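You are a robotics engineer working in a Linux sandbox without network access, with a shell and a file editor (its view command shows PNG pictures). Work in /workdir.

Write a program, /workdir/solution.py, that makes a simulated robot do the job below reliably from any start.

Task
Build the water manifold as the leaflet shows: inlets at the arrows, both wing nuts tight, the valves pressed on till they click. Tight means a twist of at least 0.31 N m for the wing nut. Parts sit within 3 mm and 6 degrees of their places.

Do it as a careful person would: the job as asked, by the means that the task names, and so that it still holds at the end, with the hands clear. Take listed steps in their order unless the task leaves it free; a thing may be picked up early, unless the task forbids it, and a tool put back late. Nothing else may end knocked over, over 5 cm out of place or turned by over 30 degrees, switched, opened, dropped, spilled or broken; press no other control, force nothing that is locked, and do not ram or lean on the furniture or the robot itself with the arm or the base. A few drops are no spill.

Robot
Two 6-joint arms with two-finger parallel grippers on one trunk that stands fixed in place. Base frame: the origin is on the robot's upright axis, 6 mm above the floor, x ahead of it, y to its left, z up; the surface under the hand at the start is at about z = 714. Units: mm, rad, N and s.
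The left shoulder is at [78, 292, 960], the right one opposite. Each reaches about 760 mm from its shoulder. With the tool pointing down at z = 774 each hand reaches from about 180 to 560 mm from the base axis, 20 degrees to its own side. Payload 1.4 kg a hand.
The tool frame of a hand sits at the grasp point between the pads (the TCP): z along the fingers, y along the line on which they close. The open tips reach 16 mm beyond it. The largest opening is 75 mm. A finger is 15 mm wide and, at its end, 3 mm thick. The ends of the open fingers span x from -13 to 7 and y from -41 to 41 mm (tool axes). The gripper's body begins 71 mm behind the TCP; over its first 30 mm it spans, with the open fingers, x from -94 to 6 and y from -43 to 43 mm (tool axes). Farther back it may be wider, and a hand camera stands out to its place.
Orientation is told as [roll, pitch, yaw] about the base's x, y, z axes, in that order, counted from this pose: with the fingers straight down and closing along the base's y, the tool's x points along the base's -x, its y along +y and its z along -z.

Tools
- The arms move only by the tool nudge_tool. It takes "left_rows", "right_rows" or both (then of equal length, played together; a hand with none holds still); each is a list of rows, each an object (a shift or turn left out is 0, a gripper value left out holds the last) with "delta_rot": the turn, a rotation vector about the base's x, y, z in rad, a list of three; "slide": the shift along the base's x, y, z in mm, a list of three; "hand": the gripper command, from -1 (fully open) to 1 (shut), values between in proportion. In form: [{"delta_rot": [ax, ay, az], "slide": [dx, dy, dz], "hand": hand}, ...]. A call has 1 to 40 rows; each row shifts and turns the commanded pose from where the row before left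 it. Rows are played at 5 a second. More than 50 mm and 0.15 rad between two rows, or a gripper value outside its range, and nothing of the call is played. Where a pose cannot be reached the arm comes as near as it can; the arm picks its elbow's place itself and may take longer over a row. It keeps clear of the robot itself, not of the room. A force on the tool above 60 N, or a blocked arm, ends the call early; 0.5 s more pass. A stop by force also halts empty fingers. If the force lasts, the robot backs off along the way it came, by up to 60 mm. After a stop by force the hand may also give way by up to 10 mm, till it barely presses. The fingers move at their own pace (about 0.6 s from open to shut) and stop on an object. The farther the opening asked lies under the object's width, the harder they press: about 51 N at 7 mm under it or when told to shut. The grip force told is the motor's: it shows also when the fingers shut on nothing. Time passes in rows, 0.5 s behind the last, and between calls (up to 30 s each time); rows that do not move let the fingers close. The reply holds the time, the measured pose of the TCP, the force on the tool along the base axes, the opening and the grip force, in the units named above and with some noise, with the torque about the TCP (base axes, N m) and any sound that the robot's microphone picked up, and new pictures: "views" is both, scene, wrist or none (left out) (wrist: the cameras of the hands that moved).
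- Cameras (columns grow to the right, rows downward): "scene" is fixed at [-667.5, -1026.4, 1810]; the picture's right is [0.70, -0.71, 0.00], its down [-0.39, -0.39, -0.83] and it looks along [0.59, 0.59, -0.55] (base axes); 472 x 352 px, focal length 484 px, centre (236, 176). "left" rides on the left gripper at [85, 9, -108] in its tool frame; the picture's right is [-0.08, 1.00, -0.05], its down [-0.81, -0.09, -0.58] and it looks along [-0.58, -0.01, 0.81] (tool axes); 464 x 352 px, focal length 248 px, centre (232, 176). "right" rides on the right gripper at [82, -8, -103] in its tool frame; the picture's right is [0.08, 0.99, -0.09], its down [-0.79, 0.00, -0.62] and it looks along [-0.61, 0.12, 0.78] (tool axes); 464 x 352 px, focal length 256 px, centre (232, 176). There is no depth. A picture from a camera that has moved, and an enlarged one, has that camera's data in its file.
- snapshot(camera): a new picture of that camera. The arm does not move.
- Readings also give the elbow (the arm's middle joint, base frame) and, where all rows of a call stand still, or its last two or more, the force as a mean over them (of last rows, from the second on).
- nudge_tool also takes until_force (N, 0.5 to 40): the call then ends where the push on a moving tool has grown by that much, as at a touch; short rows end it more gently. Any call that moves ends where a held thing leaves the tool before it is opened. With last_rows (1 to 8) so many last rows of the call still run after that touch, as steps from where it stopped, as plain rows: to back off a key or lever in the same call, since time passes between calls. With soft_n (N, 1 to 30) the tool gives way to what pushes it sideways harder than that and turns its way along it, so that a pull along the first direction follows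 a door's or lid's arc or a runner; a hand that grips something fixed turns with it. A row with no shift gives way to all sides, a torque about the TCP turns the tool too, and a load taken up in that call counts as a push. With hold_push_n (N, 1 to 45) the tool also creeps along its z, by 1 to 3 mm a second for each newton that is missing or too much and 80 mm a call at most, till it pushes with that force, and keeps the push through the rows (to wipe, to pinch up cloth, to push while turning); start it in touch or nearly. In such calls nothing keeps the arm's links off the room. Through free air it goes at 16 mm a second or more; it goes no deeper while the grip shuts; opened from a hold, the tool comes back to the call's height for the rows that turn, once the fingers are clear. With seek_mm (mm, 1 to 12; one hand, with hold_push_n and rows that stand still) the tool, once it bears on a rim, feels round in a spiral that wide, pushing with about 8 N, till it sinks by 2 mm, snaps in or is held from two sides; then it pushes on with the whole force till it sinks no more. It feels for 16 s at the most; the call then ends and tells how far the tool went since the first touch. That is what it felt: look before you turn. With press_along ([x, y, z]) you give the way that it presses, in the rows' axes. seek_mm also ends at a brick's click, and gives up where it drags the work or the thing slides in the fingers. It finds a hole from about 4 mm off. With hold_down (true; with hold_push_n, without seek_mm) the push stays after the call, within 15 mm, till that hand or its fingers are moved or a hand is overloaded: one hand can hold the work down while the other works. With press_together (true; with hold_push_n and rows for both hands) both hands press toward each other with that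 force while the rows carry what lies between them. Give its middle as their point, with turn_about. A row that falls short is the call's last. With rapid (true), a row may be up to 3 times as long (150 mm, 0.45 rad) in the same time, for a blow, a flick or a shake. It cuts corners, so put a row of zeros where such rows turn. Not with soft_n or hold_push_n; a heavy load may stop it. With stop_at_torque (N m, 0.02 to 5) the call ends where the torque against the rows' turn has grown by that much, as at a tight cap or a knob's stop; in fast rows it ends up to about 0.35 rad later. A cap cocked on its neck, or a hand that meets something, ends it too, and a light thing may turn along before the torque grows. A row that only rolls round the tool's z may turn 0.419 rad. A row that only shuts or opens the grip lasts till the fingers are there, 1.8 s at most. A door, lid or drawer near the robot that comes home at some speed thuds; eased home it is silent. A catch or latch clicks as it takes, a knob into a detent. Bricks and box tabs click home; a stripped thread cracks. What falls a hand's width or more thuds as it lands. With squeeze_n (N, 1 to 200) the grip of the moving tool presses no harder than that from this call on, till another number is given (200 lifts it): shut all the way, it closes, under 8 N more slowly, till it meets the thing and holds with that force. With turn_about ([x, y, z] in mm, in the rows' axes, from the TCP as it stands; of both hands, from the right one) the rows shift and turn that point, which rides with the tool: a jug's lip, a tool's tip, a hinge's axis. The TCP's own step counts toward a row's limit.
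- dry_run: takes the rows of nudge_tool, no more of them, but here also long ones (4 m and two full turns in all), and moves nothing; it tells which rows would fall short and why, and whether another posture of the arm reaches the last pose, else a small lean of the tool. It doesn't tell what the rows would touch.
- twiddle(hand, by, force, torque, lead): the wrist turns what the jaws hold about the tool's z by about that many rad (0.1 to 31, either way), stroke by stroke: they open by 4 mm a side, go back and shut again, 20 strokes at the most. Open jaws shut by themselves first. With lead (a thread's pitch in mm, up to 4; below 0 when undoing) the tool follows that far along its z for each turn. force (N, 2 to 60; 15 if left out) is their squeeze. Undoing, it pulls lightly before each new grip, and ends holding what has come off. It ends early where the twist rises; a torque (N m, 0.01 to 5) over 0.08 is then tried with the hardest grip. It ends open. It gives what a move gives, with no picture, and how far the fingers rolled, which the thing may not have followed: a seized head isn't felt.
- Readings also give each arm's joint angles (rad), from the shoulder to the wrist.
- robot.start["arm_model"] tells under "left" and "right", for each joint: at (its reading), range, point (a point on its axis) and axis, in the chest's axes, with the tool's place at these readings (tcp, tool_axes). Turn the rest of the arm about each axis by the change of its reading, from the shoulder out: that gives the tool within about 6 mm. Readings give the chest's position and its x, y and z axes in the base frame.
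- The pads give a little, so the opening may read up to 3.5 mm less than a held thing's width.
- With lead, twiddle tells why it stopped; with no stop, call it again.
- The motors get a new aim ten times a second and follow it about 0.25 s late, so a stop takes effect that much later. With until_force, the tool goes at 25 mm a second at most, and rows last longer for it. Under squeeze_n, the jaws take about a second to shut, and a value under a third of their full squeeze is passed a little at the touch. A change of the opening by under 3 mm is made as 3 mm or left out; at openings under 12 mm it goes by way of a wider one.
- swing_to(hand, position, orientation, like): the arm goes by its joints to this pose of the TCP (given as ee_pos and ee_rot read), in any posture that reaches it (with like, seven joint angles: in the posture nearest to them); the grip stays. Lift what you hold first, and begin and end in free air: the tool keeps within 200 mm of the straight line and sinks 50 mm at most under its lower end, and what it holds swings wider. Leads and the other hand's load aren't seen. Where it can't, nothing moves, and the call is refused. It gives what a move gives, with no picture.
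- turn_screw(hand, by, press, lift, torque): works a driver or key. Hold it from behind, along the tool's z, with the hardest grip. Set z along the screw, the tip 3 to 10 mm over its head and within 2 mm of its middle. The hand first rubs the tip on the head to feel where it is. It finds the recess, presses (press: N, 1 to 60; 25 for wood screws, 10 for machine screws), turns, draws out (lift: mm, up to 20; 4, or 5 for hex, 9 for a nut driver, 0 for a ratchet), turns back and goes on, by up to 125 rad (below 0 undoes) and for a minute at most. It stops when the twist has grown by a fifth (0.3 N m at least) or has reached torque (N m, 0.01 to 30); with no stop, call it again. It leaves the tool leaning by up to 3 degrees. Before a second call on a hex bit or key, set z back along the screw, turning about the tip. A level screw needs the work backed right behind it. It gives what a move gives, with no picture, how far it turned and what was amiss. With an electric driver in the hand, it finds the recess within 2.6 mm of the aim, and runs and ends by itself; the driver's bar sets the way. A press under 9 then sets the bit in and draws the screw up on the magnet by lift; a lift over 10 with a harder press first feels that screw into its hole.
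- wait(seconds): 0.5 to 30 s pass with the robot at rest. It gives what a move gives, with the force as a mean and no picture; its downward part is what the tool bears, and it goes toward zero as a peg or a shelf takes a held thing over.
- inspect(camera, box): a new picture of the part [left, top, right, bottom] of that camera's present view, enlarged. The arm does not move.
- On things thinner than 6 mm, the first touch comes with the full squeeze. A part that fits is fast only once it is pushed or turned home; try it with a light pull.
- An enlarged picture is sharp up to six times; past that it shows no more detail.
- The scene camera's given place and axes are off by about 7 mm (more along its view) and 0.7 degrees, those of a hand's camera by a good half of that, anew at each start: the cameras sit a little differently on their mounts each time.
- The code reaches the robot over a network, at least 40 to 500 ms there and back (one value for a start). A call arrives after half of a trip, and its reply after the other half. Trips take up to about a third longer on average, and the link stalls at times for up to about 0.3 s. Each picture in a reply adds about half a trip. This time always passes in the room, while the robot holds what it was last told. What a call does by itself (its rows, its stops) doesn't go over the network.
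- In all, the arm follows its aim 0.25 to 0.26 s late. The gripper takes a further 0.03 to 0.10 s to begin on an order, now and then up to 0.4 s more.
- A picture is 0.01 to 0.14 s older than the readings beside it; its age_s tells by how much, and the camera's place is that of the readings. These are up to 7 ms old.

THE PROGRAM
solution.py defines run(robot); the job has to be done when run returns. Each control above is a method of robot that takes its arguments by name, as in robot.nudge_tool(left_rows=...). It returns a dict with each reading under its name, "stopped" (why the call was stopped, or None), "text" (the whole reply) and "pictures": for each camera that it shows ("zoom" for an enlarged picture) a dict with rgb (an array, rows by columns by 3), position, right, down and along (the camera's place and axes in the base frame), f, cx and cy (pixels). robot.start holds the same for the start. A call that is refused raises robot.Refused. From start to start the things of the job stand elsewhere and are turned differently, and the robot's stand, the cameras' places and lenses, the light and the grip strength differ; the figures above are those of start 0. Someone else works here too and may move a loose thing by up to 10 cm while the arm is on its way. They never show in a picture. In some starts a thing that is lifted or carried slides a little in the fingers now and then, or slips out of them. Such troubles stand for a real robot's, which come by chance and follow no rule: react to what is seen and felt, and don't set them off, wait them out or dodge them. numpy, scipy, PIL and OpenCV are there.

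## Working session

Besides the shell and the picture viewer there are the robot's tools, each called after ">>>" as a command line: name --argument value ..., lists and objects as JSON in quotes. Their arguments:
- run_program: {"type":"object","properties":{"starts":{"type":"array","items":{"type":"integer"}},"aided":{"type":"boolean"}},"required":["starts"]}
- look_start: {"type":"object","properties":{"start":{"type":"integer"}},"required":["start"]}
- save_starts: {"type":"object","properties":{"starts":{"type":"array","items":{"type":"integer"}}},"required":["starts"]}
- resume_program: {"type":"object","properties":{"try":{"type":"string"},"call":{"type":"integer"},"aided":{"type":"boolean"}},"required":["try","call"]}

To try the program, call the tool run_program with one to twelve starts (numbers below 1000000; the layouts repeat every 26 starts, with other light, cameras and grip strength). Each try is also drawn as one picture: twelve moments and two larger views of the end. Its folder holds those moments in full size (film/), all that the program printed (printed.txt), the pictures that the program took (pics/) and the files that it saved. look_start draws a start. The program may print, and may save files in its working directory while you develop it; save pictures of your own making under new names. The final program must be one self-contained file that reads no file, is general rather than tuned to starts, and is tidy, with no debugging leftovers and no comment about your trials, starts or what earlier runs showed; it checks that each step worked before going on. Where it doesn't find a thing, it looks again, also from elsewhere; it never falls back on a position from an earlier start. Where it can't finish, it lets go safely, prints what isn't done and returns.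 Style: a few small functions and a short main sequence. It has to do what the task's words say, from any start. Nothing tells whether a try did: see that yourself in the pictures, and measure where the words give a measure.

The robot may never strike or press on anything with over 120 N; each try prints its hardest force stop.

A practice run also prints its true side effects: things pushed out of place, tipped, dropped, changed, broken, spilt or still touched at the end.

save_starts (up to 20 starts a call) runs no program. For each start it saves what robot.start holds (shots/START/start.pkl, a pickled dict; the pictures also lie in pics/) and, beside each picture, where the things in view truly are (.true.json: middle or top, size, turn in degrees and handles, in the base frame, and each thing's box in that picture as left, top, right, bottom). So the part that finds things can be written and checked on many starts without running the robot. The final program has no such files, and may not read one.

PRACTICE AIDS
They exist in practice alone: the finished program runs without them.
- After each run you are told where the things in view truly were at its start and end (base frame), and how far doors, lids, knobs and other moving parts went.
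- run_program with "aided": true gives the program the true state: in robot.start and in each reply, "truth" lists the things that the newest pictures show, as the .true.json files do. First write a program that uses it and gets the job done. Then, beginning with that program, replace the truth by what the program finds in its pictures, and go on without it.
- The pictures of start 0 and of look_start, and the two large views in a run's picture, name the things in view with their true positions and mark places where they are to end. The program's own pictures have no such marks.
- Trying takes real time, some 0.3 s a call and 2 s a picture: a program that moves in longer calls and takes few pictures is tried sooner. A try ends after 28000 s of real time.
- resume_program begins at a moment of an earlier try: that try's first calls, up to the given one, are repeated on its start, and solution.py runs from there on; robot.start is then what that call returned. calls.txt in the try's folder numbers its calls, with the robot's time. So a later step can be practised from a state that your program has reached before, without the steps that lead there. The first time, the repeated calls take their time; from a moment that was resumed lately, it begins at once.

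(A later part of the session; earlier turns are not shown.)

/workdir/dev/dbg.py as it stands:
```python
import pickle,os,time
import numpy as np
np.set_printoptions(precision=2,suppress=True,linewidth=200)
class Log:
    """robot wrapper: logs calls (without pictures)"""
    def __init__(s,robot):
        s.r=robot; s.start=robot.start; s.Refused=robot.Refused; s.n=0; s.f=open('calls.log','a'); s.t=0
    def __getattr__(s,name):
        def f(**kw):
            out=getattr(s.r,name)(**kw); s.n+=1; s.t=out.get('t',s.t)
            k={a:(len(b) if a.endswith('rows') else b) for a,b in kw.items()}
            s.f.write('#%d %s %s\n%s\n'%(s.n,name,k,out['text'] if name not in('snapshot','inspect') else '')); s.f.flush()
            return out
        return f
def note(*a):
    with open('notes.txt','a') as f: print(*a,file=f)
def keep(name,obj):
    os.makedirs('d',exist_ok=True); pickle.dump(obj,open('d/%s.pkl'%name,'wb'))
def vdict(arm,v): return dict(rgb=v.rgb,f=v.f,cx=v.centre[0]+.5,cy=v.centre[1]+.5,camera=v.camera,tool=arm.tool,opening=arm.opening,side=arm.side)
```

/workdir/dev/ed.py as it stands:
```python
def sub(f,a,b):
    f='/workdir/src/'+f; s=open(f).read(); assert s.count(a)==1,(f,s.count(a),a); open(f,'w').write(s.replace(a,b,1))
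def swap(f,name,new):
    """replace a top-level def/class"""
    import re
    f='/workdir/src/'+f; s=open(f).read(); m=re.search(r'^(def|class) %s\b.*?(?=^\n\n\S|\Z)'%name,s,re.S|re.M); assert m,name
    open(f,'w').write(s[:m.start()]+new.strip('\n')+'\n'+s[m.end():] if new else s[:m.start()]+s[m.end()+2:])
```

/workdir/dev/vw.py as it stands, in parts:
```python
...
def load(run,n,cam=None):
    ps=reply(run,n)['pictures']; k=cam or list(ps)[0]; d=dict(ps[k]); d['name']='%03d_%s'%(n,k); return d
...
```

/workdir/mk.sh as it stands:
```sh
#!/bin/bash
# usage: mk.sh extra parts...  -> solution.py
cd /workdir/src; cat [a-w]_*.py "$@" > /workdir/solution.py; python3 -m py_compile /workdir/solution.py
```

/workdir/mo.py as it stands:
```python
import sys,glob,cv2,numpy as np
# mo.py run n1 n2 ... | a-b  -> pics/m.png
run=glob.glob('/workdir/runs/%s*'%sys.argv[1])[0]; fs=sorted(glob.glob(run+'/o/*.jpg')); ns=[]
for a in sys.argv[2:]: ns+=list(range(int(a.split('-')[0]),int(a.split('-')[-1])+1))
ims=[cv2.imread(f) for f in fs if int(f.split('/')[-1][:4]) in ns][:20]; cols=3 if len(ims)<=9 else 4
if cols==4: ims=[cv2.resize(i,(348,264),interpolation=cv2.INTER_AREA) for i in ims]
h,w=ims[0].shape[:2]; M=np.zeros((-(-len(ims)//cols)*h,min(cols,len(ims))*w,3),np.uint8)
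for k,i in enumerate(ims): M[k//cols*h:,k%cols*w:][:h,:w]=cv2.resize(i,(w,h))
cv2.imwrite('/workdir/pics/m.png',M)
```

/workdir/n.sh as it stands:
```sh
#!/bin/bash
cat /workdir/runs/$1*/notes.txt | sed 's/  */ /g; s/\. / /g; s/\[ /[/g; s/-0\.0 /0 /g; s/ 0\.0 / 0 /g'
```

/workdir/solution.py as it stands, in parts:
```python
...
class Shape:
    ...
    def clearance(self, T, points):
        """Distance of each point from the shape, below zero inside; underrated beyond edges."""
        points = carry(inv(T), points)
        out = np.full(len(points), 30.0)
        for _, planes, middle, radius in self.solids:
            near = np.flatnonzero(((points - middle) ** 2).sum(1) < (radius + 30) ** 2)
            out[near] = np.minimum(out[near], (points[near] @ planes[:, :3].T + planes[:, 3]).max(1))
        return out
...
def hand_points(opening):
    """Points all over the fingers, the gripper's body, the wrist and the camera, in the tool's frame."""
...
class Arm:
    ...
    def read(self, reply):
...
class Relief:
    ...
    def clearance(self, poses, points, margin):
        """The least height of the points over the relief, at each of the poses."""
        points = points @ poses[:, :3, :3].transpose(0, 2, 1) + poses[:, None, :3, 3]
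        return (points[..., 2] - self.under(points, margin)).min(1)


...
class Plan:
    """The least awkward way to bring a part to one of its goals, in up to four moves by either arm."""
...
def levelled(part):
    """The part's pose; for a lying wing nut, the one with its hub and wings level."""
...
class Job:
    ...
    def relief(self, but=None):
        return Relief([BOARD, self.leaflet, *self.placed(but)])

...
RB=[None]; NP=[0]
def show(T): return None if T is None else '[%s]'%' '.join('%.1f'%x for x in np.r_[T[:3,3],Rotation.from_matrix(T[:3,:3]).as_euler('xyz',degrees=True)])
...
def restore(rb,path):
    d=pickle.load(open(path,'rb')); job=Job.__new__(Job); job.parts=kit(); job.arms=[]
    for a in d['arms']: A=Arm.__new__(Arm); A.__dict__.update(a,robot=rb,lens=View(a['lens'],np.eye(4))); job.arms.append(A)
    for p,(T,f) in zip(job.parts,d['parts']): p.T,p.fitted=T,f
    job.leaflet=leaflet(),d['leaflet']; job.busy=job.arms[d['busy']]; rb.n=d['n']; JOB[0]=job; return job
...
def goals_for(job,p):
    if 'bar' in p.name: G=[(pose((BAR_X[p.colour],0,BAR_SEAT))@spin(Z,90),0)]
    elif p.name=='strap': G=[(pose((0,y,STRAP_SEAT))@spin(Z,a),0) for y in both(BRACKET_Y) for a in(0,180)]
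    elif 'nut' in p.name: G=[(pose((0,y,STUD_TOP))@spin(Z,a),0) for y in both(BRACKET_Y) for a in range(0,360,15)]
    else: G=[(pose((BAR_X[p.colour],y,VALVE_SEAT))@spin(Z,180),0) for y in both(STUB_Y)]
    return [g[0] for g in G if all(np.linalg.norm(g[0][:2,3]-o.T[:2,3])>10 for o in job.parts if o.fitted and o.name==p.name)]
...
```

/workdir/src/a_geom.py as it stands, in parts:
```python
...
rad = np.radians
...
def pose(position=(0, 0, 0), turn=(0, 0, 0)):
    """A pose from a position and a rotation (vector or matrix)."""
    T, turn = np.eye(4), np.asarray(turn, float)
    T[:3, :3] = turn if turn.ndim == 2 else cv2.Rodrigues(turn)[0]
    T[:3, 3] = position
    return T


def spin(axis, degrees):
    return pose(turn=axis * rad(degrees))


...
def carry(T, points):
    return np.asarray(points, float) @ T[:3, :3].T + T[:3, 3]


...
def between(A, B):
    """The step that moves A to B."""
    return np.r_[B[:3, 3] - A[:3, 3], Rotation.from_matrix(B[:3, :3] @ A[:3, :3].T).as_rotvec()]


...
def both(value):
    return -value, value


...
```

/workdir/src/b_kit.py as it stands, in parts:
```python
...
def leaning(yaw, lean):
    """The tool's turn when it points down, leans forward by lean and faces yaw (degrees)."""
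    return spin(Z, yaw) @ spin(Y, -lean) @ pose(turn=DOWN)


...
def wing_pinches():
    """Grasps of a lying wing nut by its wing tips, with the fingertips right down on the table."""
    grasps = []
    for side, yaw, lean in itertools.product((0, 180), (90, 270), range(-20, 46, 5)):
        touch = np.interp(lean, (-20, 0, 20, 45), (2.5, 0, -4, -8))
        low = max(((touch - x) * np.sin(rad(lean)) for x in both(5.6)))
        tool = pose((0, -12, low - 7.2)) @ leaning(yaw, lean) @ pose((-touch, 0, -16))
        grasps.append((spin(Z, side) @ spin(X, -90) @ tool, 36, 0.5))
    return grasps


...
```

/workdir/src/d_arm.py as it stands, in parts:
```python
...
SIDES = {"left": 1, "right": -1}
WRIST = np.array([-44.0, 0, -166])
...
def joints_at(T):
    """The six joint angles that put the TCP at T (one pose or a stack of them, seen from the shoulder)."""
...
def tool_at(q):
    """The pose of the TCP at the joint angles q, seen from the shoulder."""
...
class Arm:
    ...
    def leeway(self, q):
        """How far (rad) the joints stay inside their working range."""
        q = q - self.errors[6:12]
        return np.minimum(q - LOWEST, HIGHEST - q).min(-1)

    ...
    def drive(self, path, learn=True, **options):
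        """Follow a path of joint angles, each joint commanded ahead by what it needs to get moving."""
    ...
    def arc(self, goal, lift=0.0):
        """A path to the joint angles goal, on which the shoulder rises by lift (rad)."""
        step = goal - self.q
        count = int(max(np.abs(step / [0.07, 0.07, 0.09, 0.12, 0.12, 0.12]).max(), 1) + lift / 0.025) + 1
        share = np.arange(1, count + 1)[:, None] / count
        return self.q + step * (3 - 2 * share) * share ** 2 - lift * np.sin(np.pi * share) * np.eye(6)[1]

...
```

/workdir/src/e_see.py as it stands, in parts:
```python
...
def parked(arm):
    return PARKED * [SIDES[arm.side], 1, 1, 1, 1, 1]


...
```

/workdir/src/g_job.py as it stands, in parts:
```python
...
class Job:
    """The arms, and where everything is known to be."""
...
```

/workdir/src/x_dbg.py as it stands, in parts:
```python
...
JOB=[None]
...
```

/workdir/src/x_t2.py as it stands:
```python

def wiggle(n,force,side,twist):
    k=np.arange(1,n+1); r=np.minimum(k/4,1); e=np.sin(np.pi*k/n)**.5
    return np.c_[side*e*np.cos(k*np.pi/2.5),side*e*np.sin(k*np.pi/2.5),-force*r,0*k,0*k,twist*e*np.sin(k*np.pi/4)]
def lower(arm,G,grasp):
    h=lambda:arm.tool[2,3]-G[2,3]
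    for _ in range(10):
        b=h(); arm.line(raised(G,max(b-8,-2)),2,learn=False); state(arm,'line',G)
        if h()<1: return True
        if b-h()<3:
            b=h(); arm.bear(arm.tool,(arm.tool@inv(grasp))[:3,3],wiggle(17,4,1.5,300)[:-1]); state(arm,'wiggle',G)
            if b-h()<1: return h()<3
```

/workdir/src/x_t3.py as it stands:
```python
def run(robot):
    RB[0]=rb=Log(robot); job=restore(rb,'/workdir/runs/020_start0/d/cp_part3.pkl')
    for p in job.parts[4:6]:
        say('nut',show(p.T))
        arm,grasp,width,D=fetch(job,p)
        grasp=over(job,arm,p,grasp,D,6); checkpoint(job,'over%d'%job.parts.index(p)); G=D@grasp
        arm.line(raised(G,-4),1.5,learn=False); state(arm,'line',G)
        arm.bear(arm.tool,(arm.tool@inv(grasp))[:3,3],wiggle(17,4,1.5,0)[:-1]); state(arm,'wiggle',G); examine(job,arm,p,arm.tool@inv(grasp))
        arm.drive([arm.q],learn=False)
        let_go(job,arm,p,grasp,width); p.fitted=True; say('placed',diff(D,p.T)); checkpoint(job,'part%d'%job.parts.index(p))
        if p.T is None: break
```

View /workdir/pics/m.png

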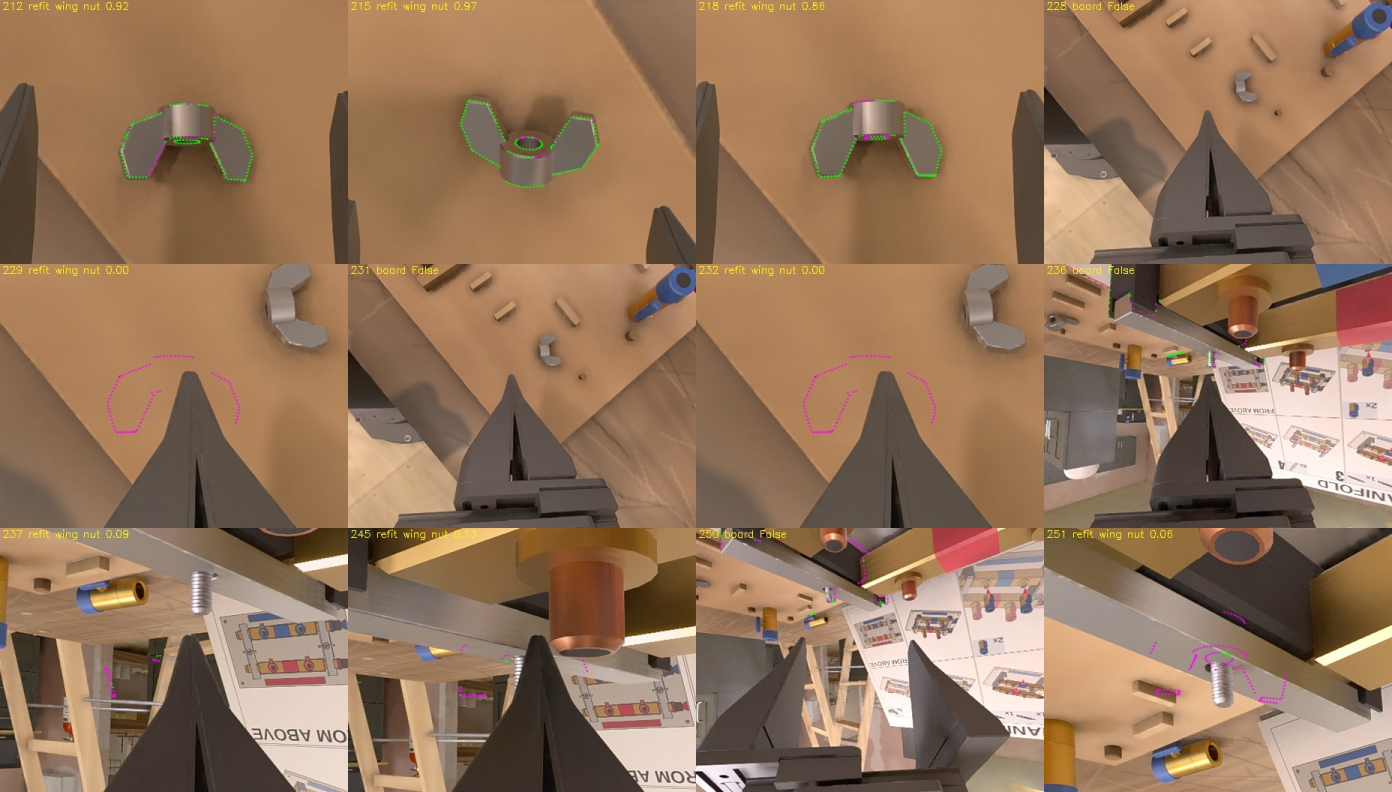

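```bash
cd /workdir/dev && cat > off.py <<'EOF'
# offline: load solution.py with a fake robot
import sys,os,types,time
os.makedirs('/tmp/off',exist_ok=True); os.chdir('/tmp/off')
exec(compile(open('/workdir/solution.py').read(),'/workdir/solution.py','exec'))
RB[0]=types.SimpleNamespace(n=0,t=0)
note=print
EOF
cat > t9.py <<'EOF'
exec(open('off.py').read())
job=restore(RB[0],'/workdir/runs/020_start0/d/cp_part3.pkl'); p=job.parts[4]
t=time.time(); pl=Plan(job.arms,p,job.relief(p),goals_for(job,p),150); print(time.time()-t,len(p.grasps),(p.widths==36).sum(),len(pl.places),np.isfinite(pl.left).sum(),np.isfinite(pl.onward).sum(1))
T=levelled(p); print(show(T)); print(pl.relief.clearance(T@p.grasps,hand_points(44),1)[:56]); print(pl.onward[1])
EOF
python3 t9.py
```

```text
0.4076566696166992 92 56 198 171 [49 51]
[-93.5 -279.8 7.4 90.0 0.0 -39.1]
[  -1.51   -0.77   -0.23    0.09    0.2     0.03   -0.49   -1.35   -2.54   -3.86   -5.4    -7.14   -9.06  -11.11   -1.51   -0.77   -0.23    0.09    0.2     0.03   -0.49   -1.35   -2.54   -3.86
   -5.4    -7.14  -18.68  -34.47 -201.91 -198.31 -202.89 -208.62 -216.4  -213.19 -217.91 -220.51 -220.98 -219.5  -215.99 -195.48 -188.03 -178.71 -183.32 -187.8  -202.89 -205.59 -206.4  -206.22
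 -217.91 -220.51 -220.98 -219.5  -215.99 -210.48 -213.03 -203.71]
[ inf  inf  inf  inf  inf  inf  inf 4.76 4.2  4.06 3.94 3.83 3.74 3.66 4.2   inf  inf  inf  inf  inf  inf  inf  inf  inf  inf  inf  inf  inf  inf  inf  inf  inf  inf  inf  inf  inf 4.34 4.06 3.94
 3.83 3.74 3.66 4.34  inf  inf  inf  inf  inf  inf  inf  inf  inf  inf  inf  inf  inf 0.12 0.52 0.07 0.47 0.03 0.43 0.01 0.41 0.   0.4  0.01 0.41 0.03 0.43 0.07 0.47 0.12 0.52 0.12 0.52 0.07 0.47
 0.03 0.43 0.01 0.41 0.   0.4  0.01 0.41 0.03 0.43 0.07 0.47 0.12 0.52]
```

```bash
cd /workdir/dev && python3 - <<'EOF'
from ed import *
sub('b_kit.py','range(-20, 46, 5)):','range(-35, 41, 5)):')
sub('b_kit.py','(-20, 0, 20, 45), (2.5, 0, -4, -8))','(-35, -20, 0, 20, 40), (-6, -4, 0, 2.5, 4.5))')
sub('b_kit.py','max(((touch - x) * np.sin(rad(lean)) for x in both(5.6)))','max((x - touch) * np.sin(rad(lean)) for x in both(5.6))')
sub('b_kit.py','@ tool, 36, 0.5))','@ tool, 36, 0.04 * max(lean - 10, 0)))')
EOF
cd ..; ./mk.sh x_dbg.py x_t1.py x_t2.py x_t3.py; cd dev; python3 t9.py | head -4
```

```text
0.43125367164611816 100 64 198 198 [75 77]
[-93.5 -279.8 7.4 90.0 0.0 -39.1]
[   0.2     0.2     0.2     0.2     0.2     0.2     0.2     0.2     0.2     0.2     0.2     0.2     0.2     0.2     0.2     0.2     0.2     0.2     0.2     0.2     0.2     0.2     0.2     0.2
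    0.2     0.2     0.2     0.2     0.2     0.2     0.2    -9.42 -194.57 -192.96 -196.37 -193.62 -199.28 -203.32 -208.73 -216.4  -213.37 -218.6  -222.06 -223.72 -223.56 -221.59 -217.83 -197.29
```

>>> resume_program --try "020_start0" --call 208

```text
start 0: the program crashed; ended at 425 s after 93 calls; force stops 0; side effects: none; picture: runs/023_start0/film.png
truly, at the start (base frame, mm): red manifold bar middle [402.0, 173.0, 752.0], turned -178.0 degrees; blue manifold bar middle [415.0, -237.0, 752.0], turned -178.0 degrees; clamp strap middle [426.0, 224.0, 742.0], turned 89.0 degrees; clamp strap middle [455.0, -297.0, 742.0], turned 93.0 degrees; wing nut middle [288.0, 261.0, 736.0], turned -115.0 degrees; wing nut middle [318.0, -321.0, 736.0], turned -37.0 degrees; red valve middle [340.0, 351.0, 724.0], turned -89.0 degrees; red valve middle [457.0, 287.0, 739.0], turned 144.0 degrees; blue valve middle [472.0, -338.0, 756.0], turned -80.0 degrees; blue valve middle [583.0, -347.0, 724.0], turned -16.0 degrees; manifold backboard middle [409.0, -32.0, 763.0], turned -88.0 degrees; manifold job board middle [409.0, -32.0, 726.0], turned -88.0 degrees; work light middle [158.0, -712.0, 882.0], turned -42.0 degrees
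truly, at the end (base frame, mm): red manifold bar middle [451.0, -22.0, 775.0], turned -88.0 degrees; blue manifold bar middle [367.0, -24.0, 775.0], turned -88.0 degrees; clamp strap middle [405.0, 64.0, 783.0], turned 92.0 degrees; clamp strap middle [414.0, -126.0, 783.0], turned 92.0 degrees; wing nut middle [287.0, 259.0, 736.0], turned -115.0 degrees; wing nut middle [243.0, 124.0, 720.0], turned 123.0 degrees; red valve middle [340.0, 351.0, 724.0], turned -89.0 degrees; red valve middle [458.0, 287.0, 739.0], turned 144.0 degrees; blue valve middle [473.0, -338.0, 756.0], turned -80.0 degrees; blue valve middle [583.0, -347.0, 724.0], turned -16.0 degrees; manifold backboard middle [410.0, -31.0, 763.0], turned -88.0 degrees; manifold job board middle [409.0, -31.0, 726.0], turned -88.0 degrees; manifold leaflet middle [674.0, -54.0, 846.0], turned -89.0 degrees; work light battery release button middle [15.0, -784.0, 1029.0], slid to -0.0 (shut 0.0, open 3.0)
truly, parts that move: work light battery release button slides from 0 (shut) to 3 (open) mm: -0 at the start, -0 to -0 on the way, -0 at the end
Traceback (most recent call last):
  File "solution.py", line 1128, in run
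    arm,grasp,width,D=fetch(job,p)
    ^^^^^^^^^^^^^^^^^
TypeError: cannot unpack non-iterable NoneType object
```

```bash
cd /workdir && ./n.sh 023 | sed 's/ M \[.*//' | grep -v sight; python3 mo.py 023 132-330
```

```text
#208 t0 nut [-93.5 -279.8 8.0 94.5 -1.4 -39.2]
#212 t341 refit wing nut [-92.6 -284.2 4.7 88.5 2.6 -38.8] d [0.9 -4.4 -3.3 -2.2 6.9 0.5] 0.73
#222 t355 take wing nut ('right', '[-4.4 11.5 15.3 179.5 56.6 91.4]', np.float64(36.0), 34.6, array([-0.8, 0.1, -2.8])) 3.886771364809783
#224 t355 refit wing nut [-84.5 -288.3 47.5 85.9 3.9 -35.1] d [-3.1 2.5 -1.5 0.1 5.6 3.6] 0.80
#224 t355 dest [-166.5 189.7 -12.4 22.0 0 104.9] False
#225 t362 TEXT right hand out of reach, approached as far as the arm can: row 32 (row 32: the arm would meet the robot's body; short by 14.0 mm and 0.035 rad)
#227 t362 refit wing nut [-123.7 172.1 75.5 23.7 -6.3 97.2] d [-2.1 -1.1 1.0 -0.7 1.8 0.2] 0.70
#228 t363 TEXT right hand out of reach, approached as far as the arm can: row 1 (row 1: the arm would meet the robot's body; short by 17.0 mm and 0.035 rad)
#229 t364 TEXT right hand out of reach, approached as far as the arm can: row 1 (row 1: the arm would meet the robot's body; short by 13.0 mm and 0.035 rad)
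#229 t364 down [44.1 -18.1 88.6 5.8 2.7 -7.3] [-1.1 -3.5 1.1]
#234 t368 refit wing nut None d None 0.00
#237 t373 search wing nut [-161.4 -244.8 -10.5 84.6 17.7 -113.3] 0.24 vis 0.39
#241 t380 search wing nut [-154.7 163.9 -9.9 118.8 -0.4 -59.0] 0.92 vis 1.00
#243 t388 TEXT left hand out of reach, approached as far as the arm can: row 22 (row 22: the arm would meet the robot's body; short by 7.0 mm and 0.087 rad)
#244 t388 refit wing nut [-155.3 165.1 -9.6 119.2 -0.8 -58.4] d [-0.6 1.2 0.3 -0.1 -0.5 0.5] 0.85
#246 t390 TEXT left hand out of reach, approached as far as the arm can: row 1 (row 1: the arm would meet the robot's body; short by 9.0 mm and 0.105 rad)
#247 t390 refit wing nut [-155.7 164.9 -9.3 119.1 -0.7 -58.4] d [-0.4 -0.1 0.4 0 0.1 0.0] 0.87
#249 t392 TEXT left hand out of reach, approached as far as the arm can: row 1 (row 1: the arm would meet the robot's body; short by 10.0 mm and 0.105 rad)
#250 t392 refit wing nut [-155.7 165.0 -9.0 119.2 -0.5 -58.5] d [0.1 0 0.3 0.3 0.1 -0.1] 0.83
#252 t394 TEXT left hand out of reach, approached as far as the arm can: row 1 (row 1: the arm would meet the robot's body; short by 9.0 mm and 0.105 rad)
#253 t394 refit wing nut [-155.6 165.0 -8.7 119.4 -0.4 -58.6] d [0.0 0 0.3 0.1 -0.2 -0.2] 0.87
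#253 t394 take wing nut None 4.088496795747417
#255 t396 TEXT left hand out of reach, approached as far as the arm can: row 1 (row 1: the arm would meet the robot's body; short by 9.0 mm and 0.105 rad)
#256 t396 refit wing nut [-155.6 165.0 -8.5 119.4 -0.3 -58.6] d [0.0 0 0.2 0.2 0.1 0.0] 0.86
#258 t398 TEXT left hand out of reach, approached as far as the arm can: row 1 (row 1: the arm would meet the robot's body; short by 9.0 mm and 0.105 rad)
#259 t398 refit wing nut [-155.6 165.0 -8.5 119.3 -0.2 -58.5] d [0 0 0.0 0 0.2 0.1] 0.82
#261 t400 TEXT left hand out of reach, approached as far as the arm can: row 1 (row 1: the arm would meet the robot's body; short by 8.0 mm and 0.105 rad)
#262 t400 refit wing nut [-155.5 165.1 -8.3 119.5 -0.3 -58.6] d [0.0 0 0.1 0 -0.3 -0.1] 0.86
#264 t402 TEXT left hand out of reach, approached as far as the arm can: row 1 (row 1: the arm would meet the robot's body; short by 9.0 mm and 0.105 rad)
#265 t402 refit wing nut [-155.5 165.1 -8.2 119.6 -0.1 -58.7] d [0.0 0 0.2 0.2 0 -0.1] 0.86
#265 t402 take wing nut None 4.093389830321365
#267 t404 TEXT left hand out of reach, approached as far as the arm can: row 1 (row 1: the arm would meet the robot's body; short by 9.0 mm and 0.105 rad)
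#268 t404 refit wing nut [-155.0 165.6 -5.2 120.2 0.6 -58.9] d [0.5 0.5 -0.9 1.0 -0.2 -0.3] 0.90
#270 t406 TEXT left hand out of reach, approached as far as the arm can: row 1 (row 1: the arm would meet the robot's body; short by 8.0 mm and 0.105 rad)
#271 t406 refit wing nut [-154.9 165.7 -4.7 120.5 0.8 -59.0] d [0.1 0 -0.7 0.3 -0.1 -0.0] 0.85
#273 t408 TEXT left hand out of reach, approached as far as the arm can: row 1 (row 1: the arm would meet the robot's body; short by 8.0 mm and 0.105 rad)
#274 t408 refit wing nut [-154.9 165.7 -4.5 120.4 0.7 -58.8] d [0 0.1 -0.6 -0.1 0 0.1] 0.90
#276 t409 TEXT left hand out of reach, approached as far as the arm can: row 1 (row 1: the arm would meet the robot's body; short by 8.0 mm and 0.105 rad)
#277 t409 refit wing nut [-154.9 165.7 -4.7 120.4 0.8 -58.9] d [0 0 -0.8 0.1 0.1 -0.0] 0.87
#277 t409 take wing nut None 4.111430160416771
#279 t412 TEXT left hand out of reach, approached as far as the arm can: row 1 (row 1: the arm would meet the robot's body; short by 10.0 mm and 0.105 rad)
#280 t412 refit wing nut [-154.9 165.7 -4.6 120.3 0.9 -58.8] d [0.0 0 -0.7 -0.1 0.1 0.1] 0.88
#282 t413 TEXT left hand out of reach, approached as far as the arm can: row 1 (row 1: the arm would meet the robot's body; short by 8.0 mm and 0.105 rad)
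#283 t413 refit wing nut [-154.9 165.7 -4.6 120.4 0.8 -58.8] d [0.0 0 -0.7 0 -0.1 -0.0] 0.89
#285 t415 TEXT left hand out of reach, approached as far as the arm can: row 1 (row 1: the arm would meet the robot's body; short by 8.0 mm and 0.105 rad)
#286 t415 refit wing nut [-154.9 165.7 -4.6 120.3 0.9 -58.9] d [0.0 0 -0.7 0 0.0 -0.0] 0.89
#288 t417 TEXT left hand out of reach, approached as far as the arm can: row 1 (row 1: the arm would meet the robot's body; short by 9.0 mm and 0.105 rad)
#289 t417 refit wing nut [-154.9 165.7 -4.6 120.4 0.8 -58.9] d [0 0 -0.7 0 -0.1 -0.0] 0.88
#289 t417 take wing nut None 4.11307630376958
#291 t419 TEXT left hand out of reach, approached as far as the arm can: row 1 (row 1: the arm would meet the robot's body; short by 8.0 mm and 0.105 rad)
#292 t419 refit wing nut [-154.9 165.7 -4.5 120.5 0.9 -58.9] d [0.0 0 -0.6 0.1 0 -0.0] 0.87
#294 t421 TEXT left hand out of reach, approached as far as the arm can: row 1 (row 1: the arm would meet the robot's body; short by 7.0 mm and 0.105 rad)
#295 t421 refit wing nut [-154.9 165.7 -4.7 120.5 0.8 -58.9] d [0.0 0 -0.8 -0.1 -0.1 -0.0] 0.89
#297 t423 TEXT left hand out of reach, approached as far as the arm can: row 1 (row 1: the arm would meet the robot's body; short by 8.0 mm and 0.105 rad)
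#298 t423 refit wing nut [-154.9 165.8 -4.6 120.3 0.6 -58.7] d [0 0.1 -0.7 -0.3 0.1 0.2] 0.89
#300 t425 TEXT left hand out of reach, approached as far as the arm can: row 1 (row 1: the arm would meet the robot's body; short by 9.0 mm and 0.105 rad)
#301 t425 refit wing nut [-154.9 165.6 -4.7 120.5 0.8 -58.9] d [0.0 -0.1 -0.7 0.3 0 -0.2] 0.86
#301 t425 take wing nut None 4.107307929039036
```

```bash
cd /workdir && cat > src/x_dry.py <<'EOF'
def run(robot):
    RB[0]=rb=Log(robot); JOB[0]=job=Job(rb); R=np.random.default_rng(0); out=[]
    for a in job.arms: a.drive(a.arc(parked(a)))
    while len(out)<700:
        a=job.arms[len(out)%2]
        T=pose(R.uniform((180,-500,725),(420,500,880))-a.origin)@leaning(R.uniform(-180,180),R.uniform(-45,55))@spin(X,R.uniform(-15,15))
        q=joints_at(T)
        if a.leeway(q)<-0.03 or (carry(T,hand_points(40))+a.origin)[:,0].min()>190: continue
        s=between(a.aim,T)
        try: t=robot.dry_run(**{a.side+'_rows':[dict(slide=s[:3].tolist(),delta_rot=s[3:].tolist())]})['text']
        except robot.Refused as e: t='REF '+str(e)
        out.append((a.side,T,a.origin,t))
    keep('dry',out)
EOF
./mk.sh x_dbg.py x_dry.py
```

```text
(no output)
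```

>>> run_program --starts '[0]'

```text
start 0: the program ran to its end; ended at 47 s after 702 calls; force stops 0; side effects: none; picture: runs/024_start0/film.png
truly, at the start (base frame, mm): red manifold bar middle [402.0, 173.0, 752.0], turned -178.0 degrees; blue manifold bar middle [415.0, -237.0, 752.0], turned -178.0 degrees; clamp strap middle [426.0, 224.0, 742.0], turned 89.0 degrees; clamp strap middle [455.0, -297.0, 742.0], turned 93.0 degrees; wing nut middle [288.0, 261.0, 736.0], turned -115.0 degrees; wing nut middle [318.0, -321.0, 736.0], turned -37.0 degrees; red valve middle [340.0, 351.0, 724.0], turned -89.0 degrees; red valve middle [457.0, 287.0, 739.0], turned 144.0 degrees; blue valve middle [472.0, -338.0, 756.0], turned -80.0 degrees; blue valve middle [583.0, -347.0, 724.0], turned -16.0 degrees; manifold backboard middle [409.0, -32.0, 763.0], turned -88.0 degrees; manifold job board middle [409.0, -32.0, 726.0], turned -88.0 degrees; work light middle [158.0, -712.0, 882.0], turned -42.0 degrees
truly, at the end (base frame, mm): red manifold bar middle [402.0, 173.0, 752.0], turned -178.0 degrees; blue manifold bar middle [415.0, -237.0, 752.0], turned -178.0 degrees; clamp strap middle [426.0, 224.0, 742.0], turned 89.0 degrees; clamp strap middle [455.0, -297.0, 742.0], turned 93.0 degrees; wing nut middle [288.0, 261.0, 736.0], turned -115.0 degrees; wing nut middle [318.0, -321.0, 736.0], turned -37.0 degrees; red valve middle [340.0, 351.0, 724.0], turned -89.0 degrees; red valve middle [457.0, 287.0, 739.0], turned 144.0 degrees; blue valve middle [472.0, -338.0, 756.0], turned -80.0 degrees; blue valve middle [583.0, -347.0, 724.0], turned -16.0 degrees; work light battery release button middle [15.0, -784.0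, 1029.0], slid to -0.0 (shut 0.0, open 3.0)
truly, parts that move: work light battery release button slides from 0 (shut) to 3 (open) mm: -0 at the start, -0 to -0 on the way, -0 at the end
```

```bash
cd /workdir/dev && cat > t10.py <<'EOF'
from eng import *
import collections,re
D=pickle.load(open('/workdir/runs/024_start0/d/dry.pkl','rb'))
for k,n in collections.Counter(re.sub(r'-?[\d.]+','N',d[3])[:230] for d in D).most_common(7): print(n,k)
EOF
python3 t10.py
```

```text
327 every row is in reach
98 right hand would fall short: row N (row N: the arm would meet the robot's body; short by N mm and N rad; no clear posture reaches the last pose from here; it does with the tool turned by [N, N, N] rad about the base axes)
97 left hand would fall short: row N (row N: the arm would meet the robot's body; short by N mm and N rad; no clear posture reaches the last pose from here; it does with the tool turned by [N, N, N] rad about the base axes)
55 right hand would fall short: row N (row N: the arm would meet the robot's body; short by N mm and N rad; no clear posture reaches the last pose from here)
38 left hand would fall short: row N (row N: the arm would meet the robot's body; short by N mm and N rad; no clear posture reaches the last pose from here)
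21 left hand would fall short: row N (row N: the arm would meet the robot's body; short by N mm and N rad; another posture of the arm reaches the last pose)
17 right hand would fall short: row N (row N: the arm would meet the robot's body; short by N mm and N rad; another posture of the arm reaches the last pose)
```

```bash
cd /workdir/dev && cat > t10.py <<'EOF'
from eng import *
D=pickle.load(open('/workdir/runs/024_start0/d/dry.pkl','rb'))
P=np.array([carry(d[1],hand_points(40))+d[2] for d in D]); bad=np.array(["body" in d[3] for d in D]); print(bad.mean())
res=[]
for x in range(100,200,5):
  for z in range(880,1040,10):
    for y in (350,375,400,425,450,500):
      hit=((P[...,0]<x)&(P[...,2]<z)&(np.abs(P[...,1])<y)).any(1); res.append((2*(bad&~hit).sum()+(hit&~bad).sum(),(bad&~hit).sum(),(hit&~bad).sum(),x,z,y))
print([tuple(map(int,r)) for r in sorted(res)[:5]])
res=[]
W=np.array([carry(d[1],[(-44,0,-z) for z in (100,130,166,200,240)])+d[2] for d in D]); C=np.array([carry(d[1],[(100,0,-120)])+d[2] for d in D])
def dist(P,x,z0,z1,y): return np.linalg.norm(np.maximum(np.stack([P[...,0]-x,np.abs(P[...,1])-y,np.maximum(P[...,2]-z1,z0-P[...,2])],-1),0),axis=-1).min(1)
for x in range(100,170,10):
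  for z1 in range(870,930,10):
   for z0 in(700,820,840,860):
    for y in (375,400,425,450):
     dw,dc=dist(W,x,z0,z1,y),dist(C,x,z0,z1,y)
     for r in(30,40,50,60,70,80):
      for rc in(0,30,45,60):
       hit=(dw<r)|(dc<rc); res.append((2*(bad&~hit).sum()+(hit&~bad).sum(),(bad&~hit).sum(),(hit&~bad).sum(),x,z0,z1,y,r,rc))
print([tuple(map(int,r)) for r in sorted(res)[:5]])
_,_,_,x,z0,z1,y,r,rc=sorted(res)[0]; hit=(dist(W,x,z0,z1,y)<r)|(dist(C,x,z0,z1,y)<rc)
for i in np.flatnonzero(bad&~hit)[:12]: print(D[i][0],W[i,2].round(),C[i,0].round(),joints_at(D[i][1]),D[i][3][78:112])
EOF
python3 t10.py
```

```text
0.4657142857142857
[(161, 16, 129, 170, 880, 450), (163, 7, 149, 175, 880, 450), (168, 22, 124, 170, 880, 425), (169, 13, 143, 175, 880, 425), (170, 14, 142, 170, 880, 500)]
[(192, 35, 122, 160, 700, 890, 450, 80, 30), (193, 38, 117, 160, 700, 890, 425, 80, 30), (197, 44, 109, 160, 700, 890, 400, 80, 30), (198, 28, 142, 160, 700, 900, 450, 80, 30), (198, 38, 122, 160, 820, 890, 450, 80, 30)]
right [269.  75. 970.] [166. 185. 986.] [1.06 0.71 1.58 0.67 0.38 1.91] ; short by 111.0 mm and 0.14 rad; 
right [ 232.   57. 1018.] [136. 172. 999.] [1.12 0.52 1.7  0.74 0.12 1.98] ; short by 48.0 mm and 0.052 rad; 
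right [ 223. -527.  978.] [ 259. -382.  956.] [-0.95  0.33  2.17  0.91 -0.01  0.92] ; short by 49.0 mm and 0.297 rad; 
right [ 325. -120.  943.] [ 194.  -75. 1004.] [0.6  0.58 1.97 1.03 0.6  0.8 ] ; short by 37.0 mm and 0.105 rad; 
right [ 275. -132.  883.] [216. -81. 753.] [ 0.66  0.55  2.41  0.04 -0.7   1.33] ; short by 105.0 mm and 0.157 rad;
left [237.  56. 940.] [274. 180. 862.] [-0.94  0.38  2.32  0.11 -0.01  0.8 ]  short by 274.0 mm and 1.414 rad; 
right [ 190. -177. 1032.] [101. -63. 989.] [ 0.76 -0.34  2.57  0.68  0.    1.6 ] ; short by 26.0 mm and 0.035 rad; 
left [ 216.  -77. 1032.] [ 92. -12. 975.] [-1.18  0.56  1.57  0.91 -0.01 -0.67]  short by 31.0 mm and 0.07 rad; no
left [257. 496. 954.] [139. 405. 974.] [ 0.78  0.44  2.15  1.01 -0.14  0.18]  short by 56.0 mm and 0.192 rad; n
right [ 212. -497. 1007.] [ 156. -359.  984.] [-0.91  0.12  2.29  0.87  0.09  0.25] ; short by 31.0 mm and 0.105 rad; 
right [ 234.  -59. 1002.] [ 158. -186.  973.] [ 0.95  0.29  2.1   0.87  0.05 -0.1 ] ; short by 57.0 mm and 0.262 rad; 
right [ 226. -224.  966.] [ 234. -296.  833.] [ 0.43 -0.16  2.85 -0.18  0.54 -0.84] ; short by 217.0 mm and 1.326 rad;
```

```bash
cd /workdir && cat > src/x_dry.py <<'EOF'
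def run(robot):
    RB[0]=rb=Log(robot); JOB[0]=job=Job(rb); R=np.random.default_rng(0); out=[]
    for a in job.arms: a.drive(a.arc(parked(a)))
    for k,a in enumerate(job.arms):
      a.drive(a.arc(np.array([0,0.3,1.3,1.2,0,0])))
      while len(out)<600*(k+1):
        T=pose(R.uniform((180,-500,725),(520,500,880))-a.origin)@leaning(R.uniform(-180,180),R.uniform(-45,55))@spin(X,R.uniform(-15,15))
        q=joints_at(T)
        if a.leeway(q)<-0.03 or ((carry(T,hand_points(40))+a.origin)[:,0].min()>190 and R.random()<.9): continue
        m=q.copy(); m[1:3]=0.3,1.3
        path=[a.aim]+[tool_at(x) for x in np.r_[np.linspace(a.q,m,8)[1:],np.linspace(m,q,7)[1:]]]
        S=[between(A,B) for A,B in zip(path,path[1:])]
        try: t=robot.dry_run(**{a.side+'_rows':[dict(slide=s[:3].tolist(),delta_rot=s[3:].tolist()) for s in S]})['text']
        except robot.Refused as e: t='REF '+str(e)
        out.append((a.side,T,a.origin,t))
      a.drive(a.arc(parked(a)))
    keep('dry',out)
EOF
./mk.sh x_dbg.py x_dry.py
```

```text
(no output)
```

>>> resume_program --try "024_start0" --call 2

```text
start 0: the program crashed; ended at 8 s after 0 calls; force stops 0; side effects: none; picture: runs/025_start0/film.png
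truly, at the start (base frame, mm): red manifold bar middle [402.0, 173.0, 752.0], turned -178.0 degrees; blue manifold bar middle [415.0, -237.0, 752.0], turned -178.0 degrees; clamp strap middle [426.0, 224.0, 742.0], turned 89.0 degrees; clamp strap middle [455.0, -297.0, 742.0], turned 93.0 degrees; wing nut middle [288.0, 261.0, 736.0], turned -115.0 degrees; wing nut middle [318.0, -321.0, 736.0], turned -37.0 degrees; red valve middle [340.0, 351.0, 724.0], turned -89.0 degrees; red valve middle [457.0, 287.0, 739.0], turned 144.0 degrees; blue valve middle [472.0, -338.0, 756.0], turned -80.0 degrees; blue valve middle [583.0, -347.0, 724.0], turned -16.0 degrees; manifold backboard middle [409.0, -32.0, 763.0], turned -88.0 degrees; manifold job board middle [409.0, -32.0, 726.0], turned -88.0 degrees; work light middle [158.0, -712.0, 882.0], turned -42.0 degrees
truly, at the end (base frame, mm): red manifold bar middle [402.0, 173.0, 752.0], turned -178.0 degrees; blue manifold bar middle [415.0, -237.0, 752.0], turned -178.0 degrees; clamp strap middle [426.0, 224.0, 742.0], turned 89.0 degrees; clamp strap middle [455.0, -297.0, 742.0], turned 93.0 degrees; wing nut middle [288.0, 261.0, 736.0], turned -115.0 degrees; wing nut middle [318.0, -321.0, 736.0], turned -37.0 degrees; red valve middle [340.0, 351.0, 724.0], turned -89.0 degrees; red valve middle [457.0, 287.0, 739.0], turned 144.0 degrees; blue valve middle [472.0, -338.0, 756.0], turned -80.0 degrees; blue valve middle [583.0, -347.0, 724.0], turned -16.0 degrees; work light battery release button middle [15.0, -784.0, 1029.0], slid to -0.0 (shut 0.0, open 3.0)
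truly, parts that move: work light battery release button slides from 0 (shut) to 3 (open) mm: -0 at the start, -0 to -0 on the way, -0 at the end
Traceback (most recent call last):
  File "solution.py", line 1094, in run
    RB[0]=rb=Log(robot); JOB[0]=job=Job(rb); R=np.random.default_rng(0); out=[]
                                    ~~~^^^^
  File "solution.py", line 859, in __init__
    self.arms, self.parts, self.leaflet = [Arm(robot, side) for side in SIDES], kit(), None
                                           ~~~^^^^^^^^^^^^^
  File "solution.py", line 479, in __init__
    picture = robot.start["pictures"][side]
              ~~~~~~~~~~~~~~~~~~~~~~~^^^^^^
KeyError: 'left'
```

```bash
cd /workdir/dev && sed -i 's/024_/025_/; s/\[78:112\]/[28:125]/' t10.py && python3 t10.py
```

```text
Traceback (most recent call last):
  File "/workdir/dev/t10.py", line 2, in <module>
    D=pickle.load(open('/workdir/runs/025_start0/d/dry.pkl','rb'))
                  ~~~~^^^^^^^^^^^^^^^^^^^^^^^^^^^^^^^^^^^^^^^^^^^
FileNotFoundError: [Errno 2] No such file or directory: '/workdir/runs/025_start0/d/dry.pkl'
```

>>> run_program --starts '[0]'

```text
start 0: the program ran to its end; ended at 92 s after 1206 calls; force stops 0; side effects: none; picture: runs/026_start0/film.png
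truly, at the start (base frame, mm): red manifold bar middle [402.0, 173.0, 752.0], turned -178.0 degrees; blue manifold bar middle [415.0, -237.0, 752.0], turned -178.0 degrees; clamp strap middle [426.0, 224.0, 742.0], turned 89.0 degrees; clamp strap middle [455.0, -297.0, 742.0], turned 93.0 degrees; wing nut middle [288.0, 261.0, 736.0], turned -115.0 degrees; wing nut middle [318.0, -321.0, 736.0], turned -37.0 degrees; red valve middle [340.0, 351.0, 724.0], turned -89.0 degrees; red valve middle [457.0, 287.0, 739.0], turned 144.0 degrees; blue valve middle [472.0, -338.0, 756.0], turned -80.0 degrees; blue valve middle [583.0, -347.0, 724.0], turned -16.0 degrees; manifold backboard middle [409.0, -32.0, 763.0], turned -88.0 degrees; manifold job board middle [409.0, -32.0, 726.0], turned -88.0 degrees; work light middle [158.0, -712.0, 882.0], turned -42.0 degrees
truly, at the end (base frame, mm): red manifold bar middle [402.0, 173.0, 752.0], turned -178.0 degrees; blue manifold bar middle [415.0, -237.0, 752.0], turned -178.0 degrees; clamp strap middle [426.0, 224.0, 742.0], turned 89.0 degrees; clamp strap middle [455.0, -297.0, 742.0], turned 93.0 degrees; wing nut middle [288.0, 261.0, 736.0], turned -115.0 degrees; wing nut middle [318.0, -321.0, 736.0], turned -37.0 degrees; red valve middle [340.0, 351.0, 724.0], turned -89.0 degrees; red valve middle [457.0, 287.0, 739.0], turned 144.0 degrees; blue valve middle [472.0, -338.0, 756.0], turned -80.0 degrees; blue valve middle [583.0, -347.0, 724.0], turned -16.0 degrees; work light battery release button middle [15.0, -784.0, 1029.0], slid to -0.0 (shut 0.0, open 3.0)
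truly, parts that move: work light battery release button slides from 0 (shut) to 3 (open) mm: -0 at the start, -0 to -0 on the way, -0 at the end
```

```bash
cd /workdir/dev && sed -i 's/025_/026_/' t10.py && python3 t10.py
```

```text
0.3383333333333333
[(258, 22, 214, 165, 880, 450), (261, 28, 205, 165, 880, 425), (262, 16, 230, 170, 880, 425), (264, 11, 242, 170, 880, 450), (269, 23, 223, 170, 880, 400)]
[(257, 54, 149, 160, 820, 870, 425, 80, 30), (264, 53, 158, 160, 700, 870, 425, 80, 30), (266, 66, 134, 150, 700, 880, 425, 80, 30), (266, 77, 112, 150, 700, 870, 425, 80, 30), (267, 74, 119, 160, 820, 890, 425, 80, 0)]
left [ 165.  340. 1032.] [176. 200. 975.] [ 0.36 -0.68  2.73  0.9   0.01 -1.22] row 13 (row 13: the arm would meet the robot's body; short by 11.0 mm and 0.017 rad; no clear pos
left [ 183.  314. 1036.] [178. 425. 933.] [ 0.12 -0.53  2.65  1.06 -0.44  1.65] row 13 (row 13: the arm would meet the robot's body; short by 13.0 mm and 0.017 rad; no clear pos
left [ 166.  149. 1027.] [295. 182. 956.] [-0.96 -0.28  2.56  0.69 -0.24  1.82] row 13 (row 13: the arm would meet the robot's body; short by 11.0 mm and 0.017 rad; no clear pos
left [ 173.  198. 1021.] [ 71. 243. 919.] [-0.73 -0.52  2.74  0.47 -0.01 -0.24] row 13 (row 13: the arm would meet the robot's body; short by 31.0 mm and 0.035 rad; no clear pos
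left [ 160.  147. 1023.] [224. 282. 996.] [-0.99 -0.24  2.54  0.81  0.17  1.  ] row 13 (row 13: the arm would meet the robot's body; short by 6.0 mm and 0.017 rad; no clear post
left [ 204.  409. 1019.] [ 88. 477. 950.] [ 0.65 -0.24  2.56  0.79 -0.17  1.19] row 13 (row 13: the arm would meet the robot's body; short by 6.0 mm and 0.017 rad; no clear post
left [ 236. -166.  967.] [ 270. -119.  828.] [-1.21  0.86  1.39  0.14 -0.52  0.62] row 13 (row 13: the arm would meet the robot's body; short by 16.0 mm and 0.035 rad; no clear pos
left [268. 112. 949.] [197. -20. 967.] [-0.73  0.34  2.3   0.49 -0.44 -1.83] row 13 (row 13: the arm would meet the robot's body; short by 5.0 mm and 0.017 rad; no clear post
left [ 238.  -97. 1016.] [251.  10. 910.] [-1.15  0.64  1.51  0.72 -0.45  0.63] row 13 (row 13: the arm would meet the robot's body; short by 20.0 mm and 0.052 rad; no clear pos
left [ 161.  479. 1015.] [271. 380. 984.] [ 1.06 -0.07  2.44  0.89 -0.08 -1.38] row 13 (row 13: the arm would meet the robot's body; short by 13.0 mm and 0.017 rad; no clear pos
left [ 206.  329. 1047.] [103. 300. 940.] [ 0.2  -0.59  2.67  0.6   0.06 -0.08] row 13 (row 13: the arm would meet the robot's body; short by 39.0 mm and 0.035 rad; no clear pos
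left [259. 383. 946.] [341. 302. 849.] [ 0.4   0.2   2.52  0.58  0.36 -2.  ] row 13 (row 13: the arm would meet the robot's body; short by 10.0 mm and 0.017 rad; no clear pos
```

```bash
cd /workdir/dev && cat > t10.py <<'EOF'
from eng import *
from scipy.optimize import differential_evolution as de
D=pickle.load(open('/workdir/runs/026_start0/d/dry.pkl','rb'))
bad=np.array(["body" in d[3] for d in D]); T=np.array([d[1] for d in D]); q=joints_at(T); s=np.array([SIDES[d[0]] for d in D])
pt=lambda p:T[:,:3,:3]@np.array(p,float)+T[:,:3,3]
def feats(v):
    C=pt((v[0],0,v[1])); W=pt((-44,0,v[2])); B=pt((-44,0,-85))
    def plat(P): return np.linalg.norm(np.maximum(np.c_[P[:,0]-v[3],P[:,1]*s-v[4],P[:,2]-v[5],v[6]-P[:,2]],0),axis=1)
    Wr=pt(WRIST)
    return np.c_[plat(C)-v[7],plat(W)-v[8],plat(B)-v[9],np.hypot(C[:,0],C[:,1])-v[10],np.hypot(Wr[:,0],Wr[:,1])-v[11],100*(q[:,0]*s+v[12]),100*(v[13]-q[:,2])]
def f(v):
    h=feats(v).min(1); return np.where(bad,2/(1+np.exp(-h/1.5)),1/(1+np.exp(np.clip(h/1.5,-50,50)))).sum()
r=de(f,[(70,130),(-160,-90),(-220,-120),(20,120),(50,200),(-120,-30),(-250,-80),(0,100),(0,120),(0,120),(60,200),(80,220),(.8,1.5),(2.4,3)],seed=0,maxiter=250,tol=1e-3); print(r.x); F=feats(r.x); hit=F.min(1)<0; print((bad&~hit).sum(),(hit&~bad).sum(),bad.sum(),[(int((F[:,k]<0).sum()),int(((F[:,k]<0)&((F<0).sum(1)==1)).sum())) for k in range(7)])
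for i in np.flatnonzero(bad&~hit)[:14]: print(D[i][0][0],pt(WRIST)[i].round(),pt((100,0,-120))[i].round(),q[i],D[i][3].split('short by')[1][:9],F[i].min().round())
EOF
python3 t10.py
```

```text
[ 103.05 -125.97 -176.61   69.32  116.99 -116.26 -169.57   37.04   28.68  113.18   78.77  132.41    1.5     3.  ]
33 75 406 [(138, 67), (12, 0), (359, 263), (22, 13), (14, 5), (13, 0), (0, 0)]
l [ 212. -140.  -48.] [ 118. -232. -123.] [-0.58  0.41  2.42  0.34  0.22 -1.4 ]  3.0 mm a 9.0
l [144. 109.  59.] [ 28. 177. -10.] [ 0.65 -0.24  2.56  0.79 -0.17  1.19]  6.0 mm a 14.0
l [ 208. -188.  -11.] [ 137. -320.    7.] [-0.73  0.34  2.3   0.49 -0.44 -1.83]  5.0 mm a 7.0
l [ 178. -397.   56.] [ 191. -290.  -50.] [-1.15  0.64  1.51  0.72 -0.45  0.63]  20.0 mm  19.0
l [164. 107. -20.] [ 117.   48. -151.] [ 0.58  0.06  2.83 -0.35  0.51 -0.38]  8.0 mm a 9.0
l [ 205. -313.  -22.] [  93. -410.    8.] [-0.99  0.59  1.96  0.32 -0.47 -1.76]  21.0 mm  5.0
l [204. 134. -27.] [ 298.   68. -125.] [ 0.58  0.33  2.42  0.54  0.38 -1.97]  4.0 mm a 3.0
l [ 119. -417.   54.] [   2. -370.  -30.] [-1.29  0.66  1.49  0.81  0.2  -0.88]  22.0 mm  2.0
l [189. -39.  -7.] [ 95.  75. -42.] [-0.2   0.09  2.62  0.55 -0.01  0.7 ]  10.0 mm  1.0
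l [175.  46.  45.] [104. 164. -16.] [ 0.25 -0.13  2.55  0.89 -0.15  1.37]  11.0 mm  13.0
r [153.  50.  21.] [116. -78. -51.] [ 0.31 -0.26  2.76  0.43  0.08 -0.92]  7.0 mm a 0.0
r [210. 444.  18.] [ 87. 531.   5.] [1.13 1.06 0.9  1.3  0.25 1.77]  43.0 mm  18.0
r [218. 461. -63.] [ 251.  408. -201.] [ 1.13  1.08  1.24  0.31  0.69 -0.83]  6.0 mm a 2.0
r [148. 341.  52.] [ 65. 218.  23.] [ 1.16  0.53  1.7   1.07 -0.18  0.25]  13.0 mm  12.0
```

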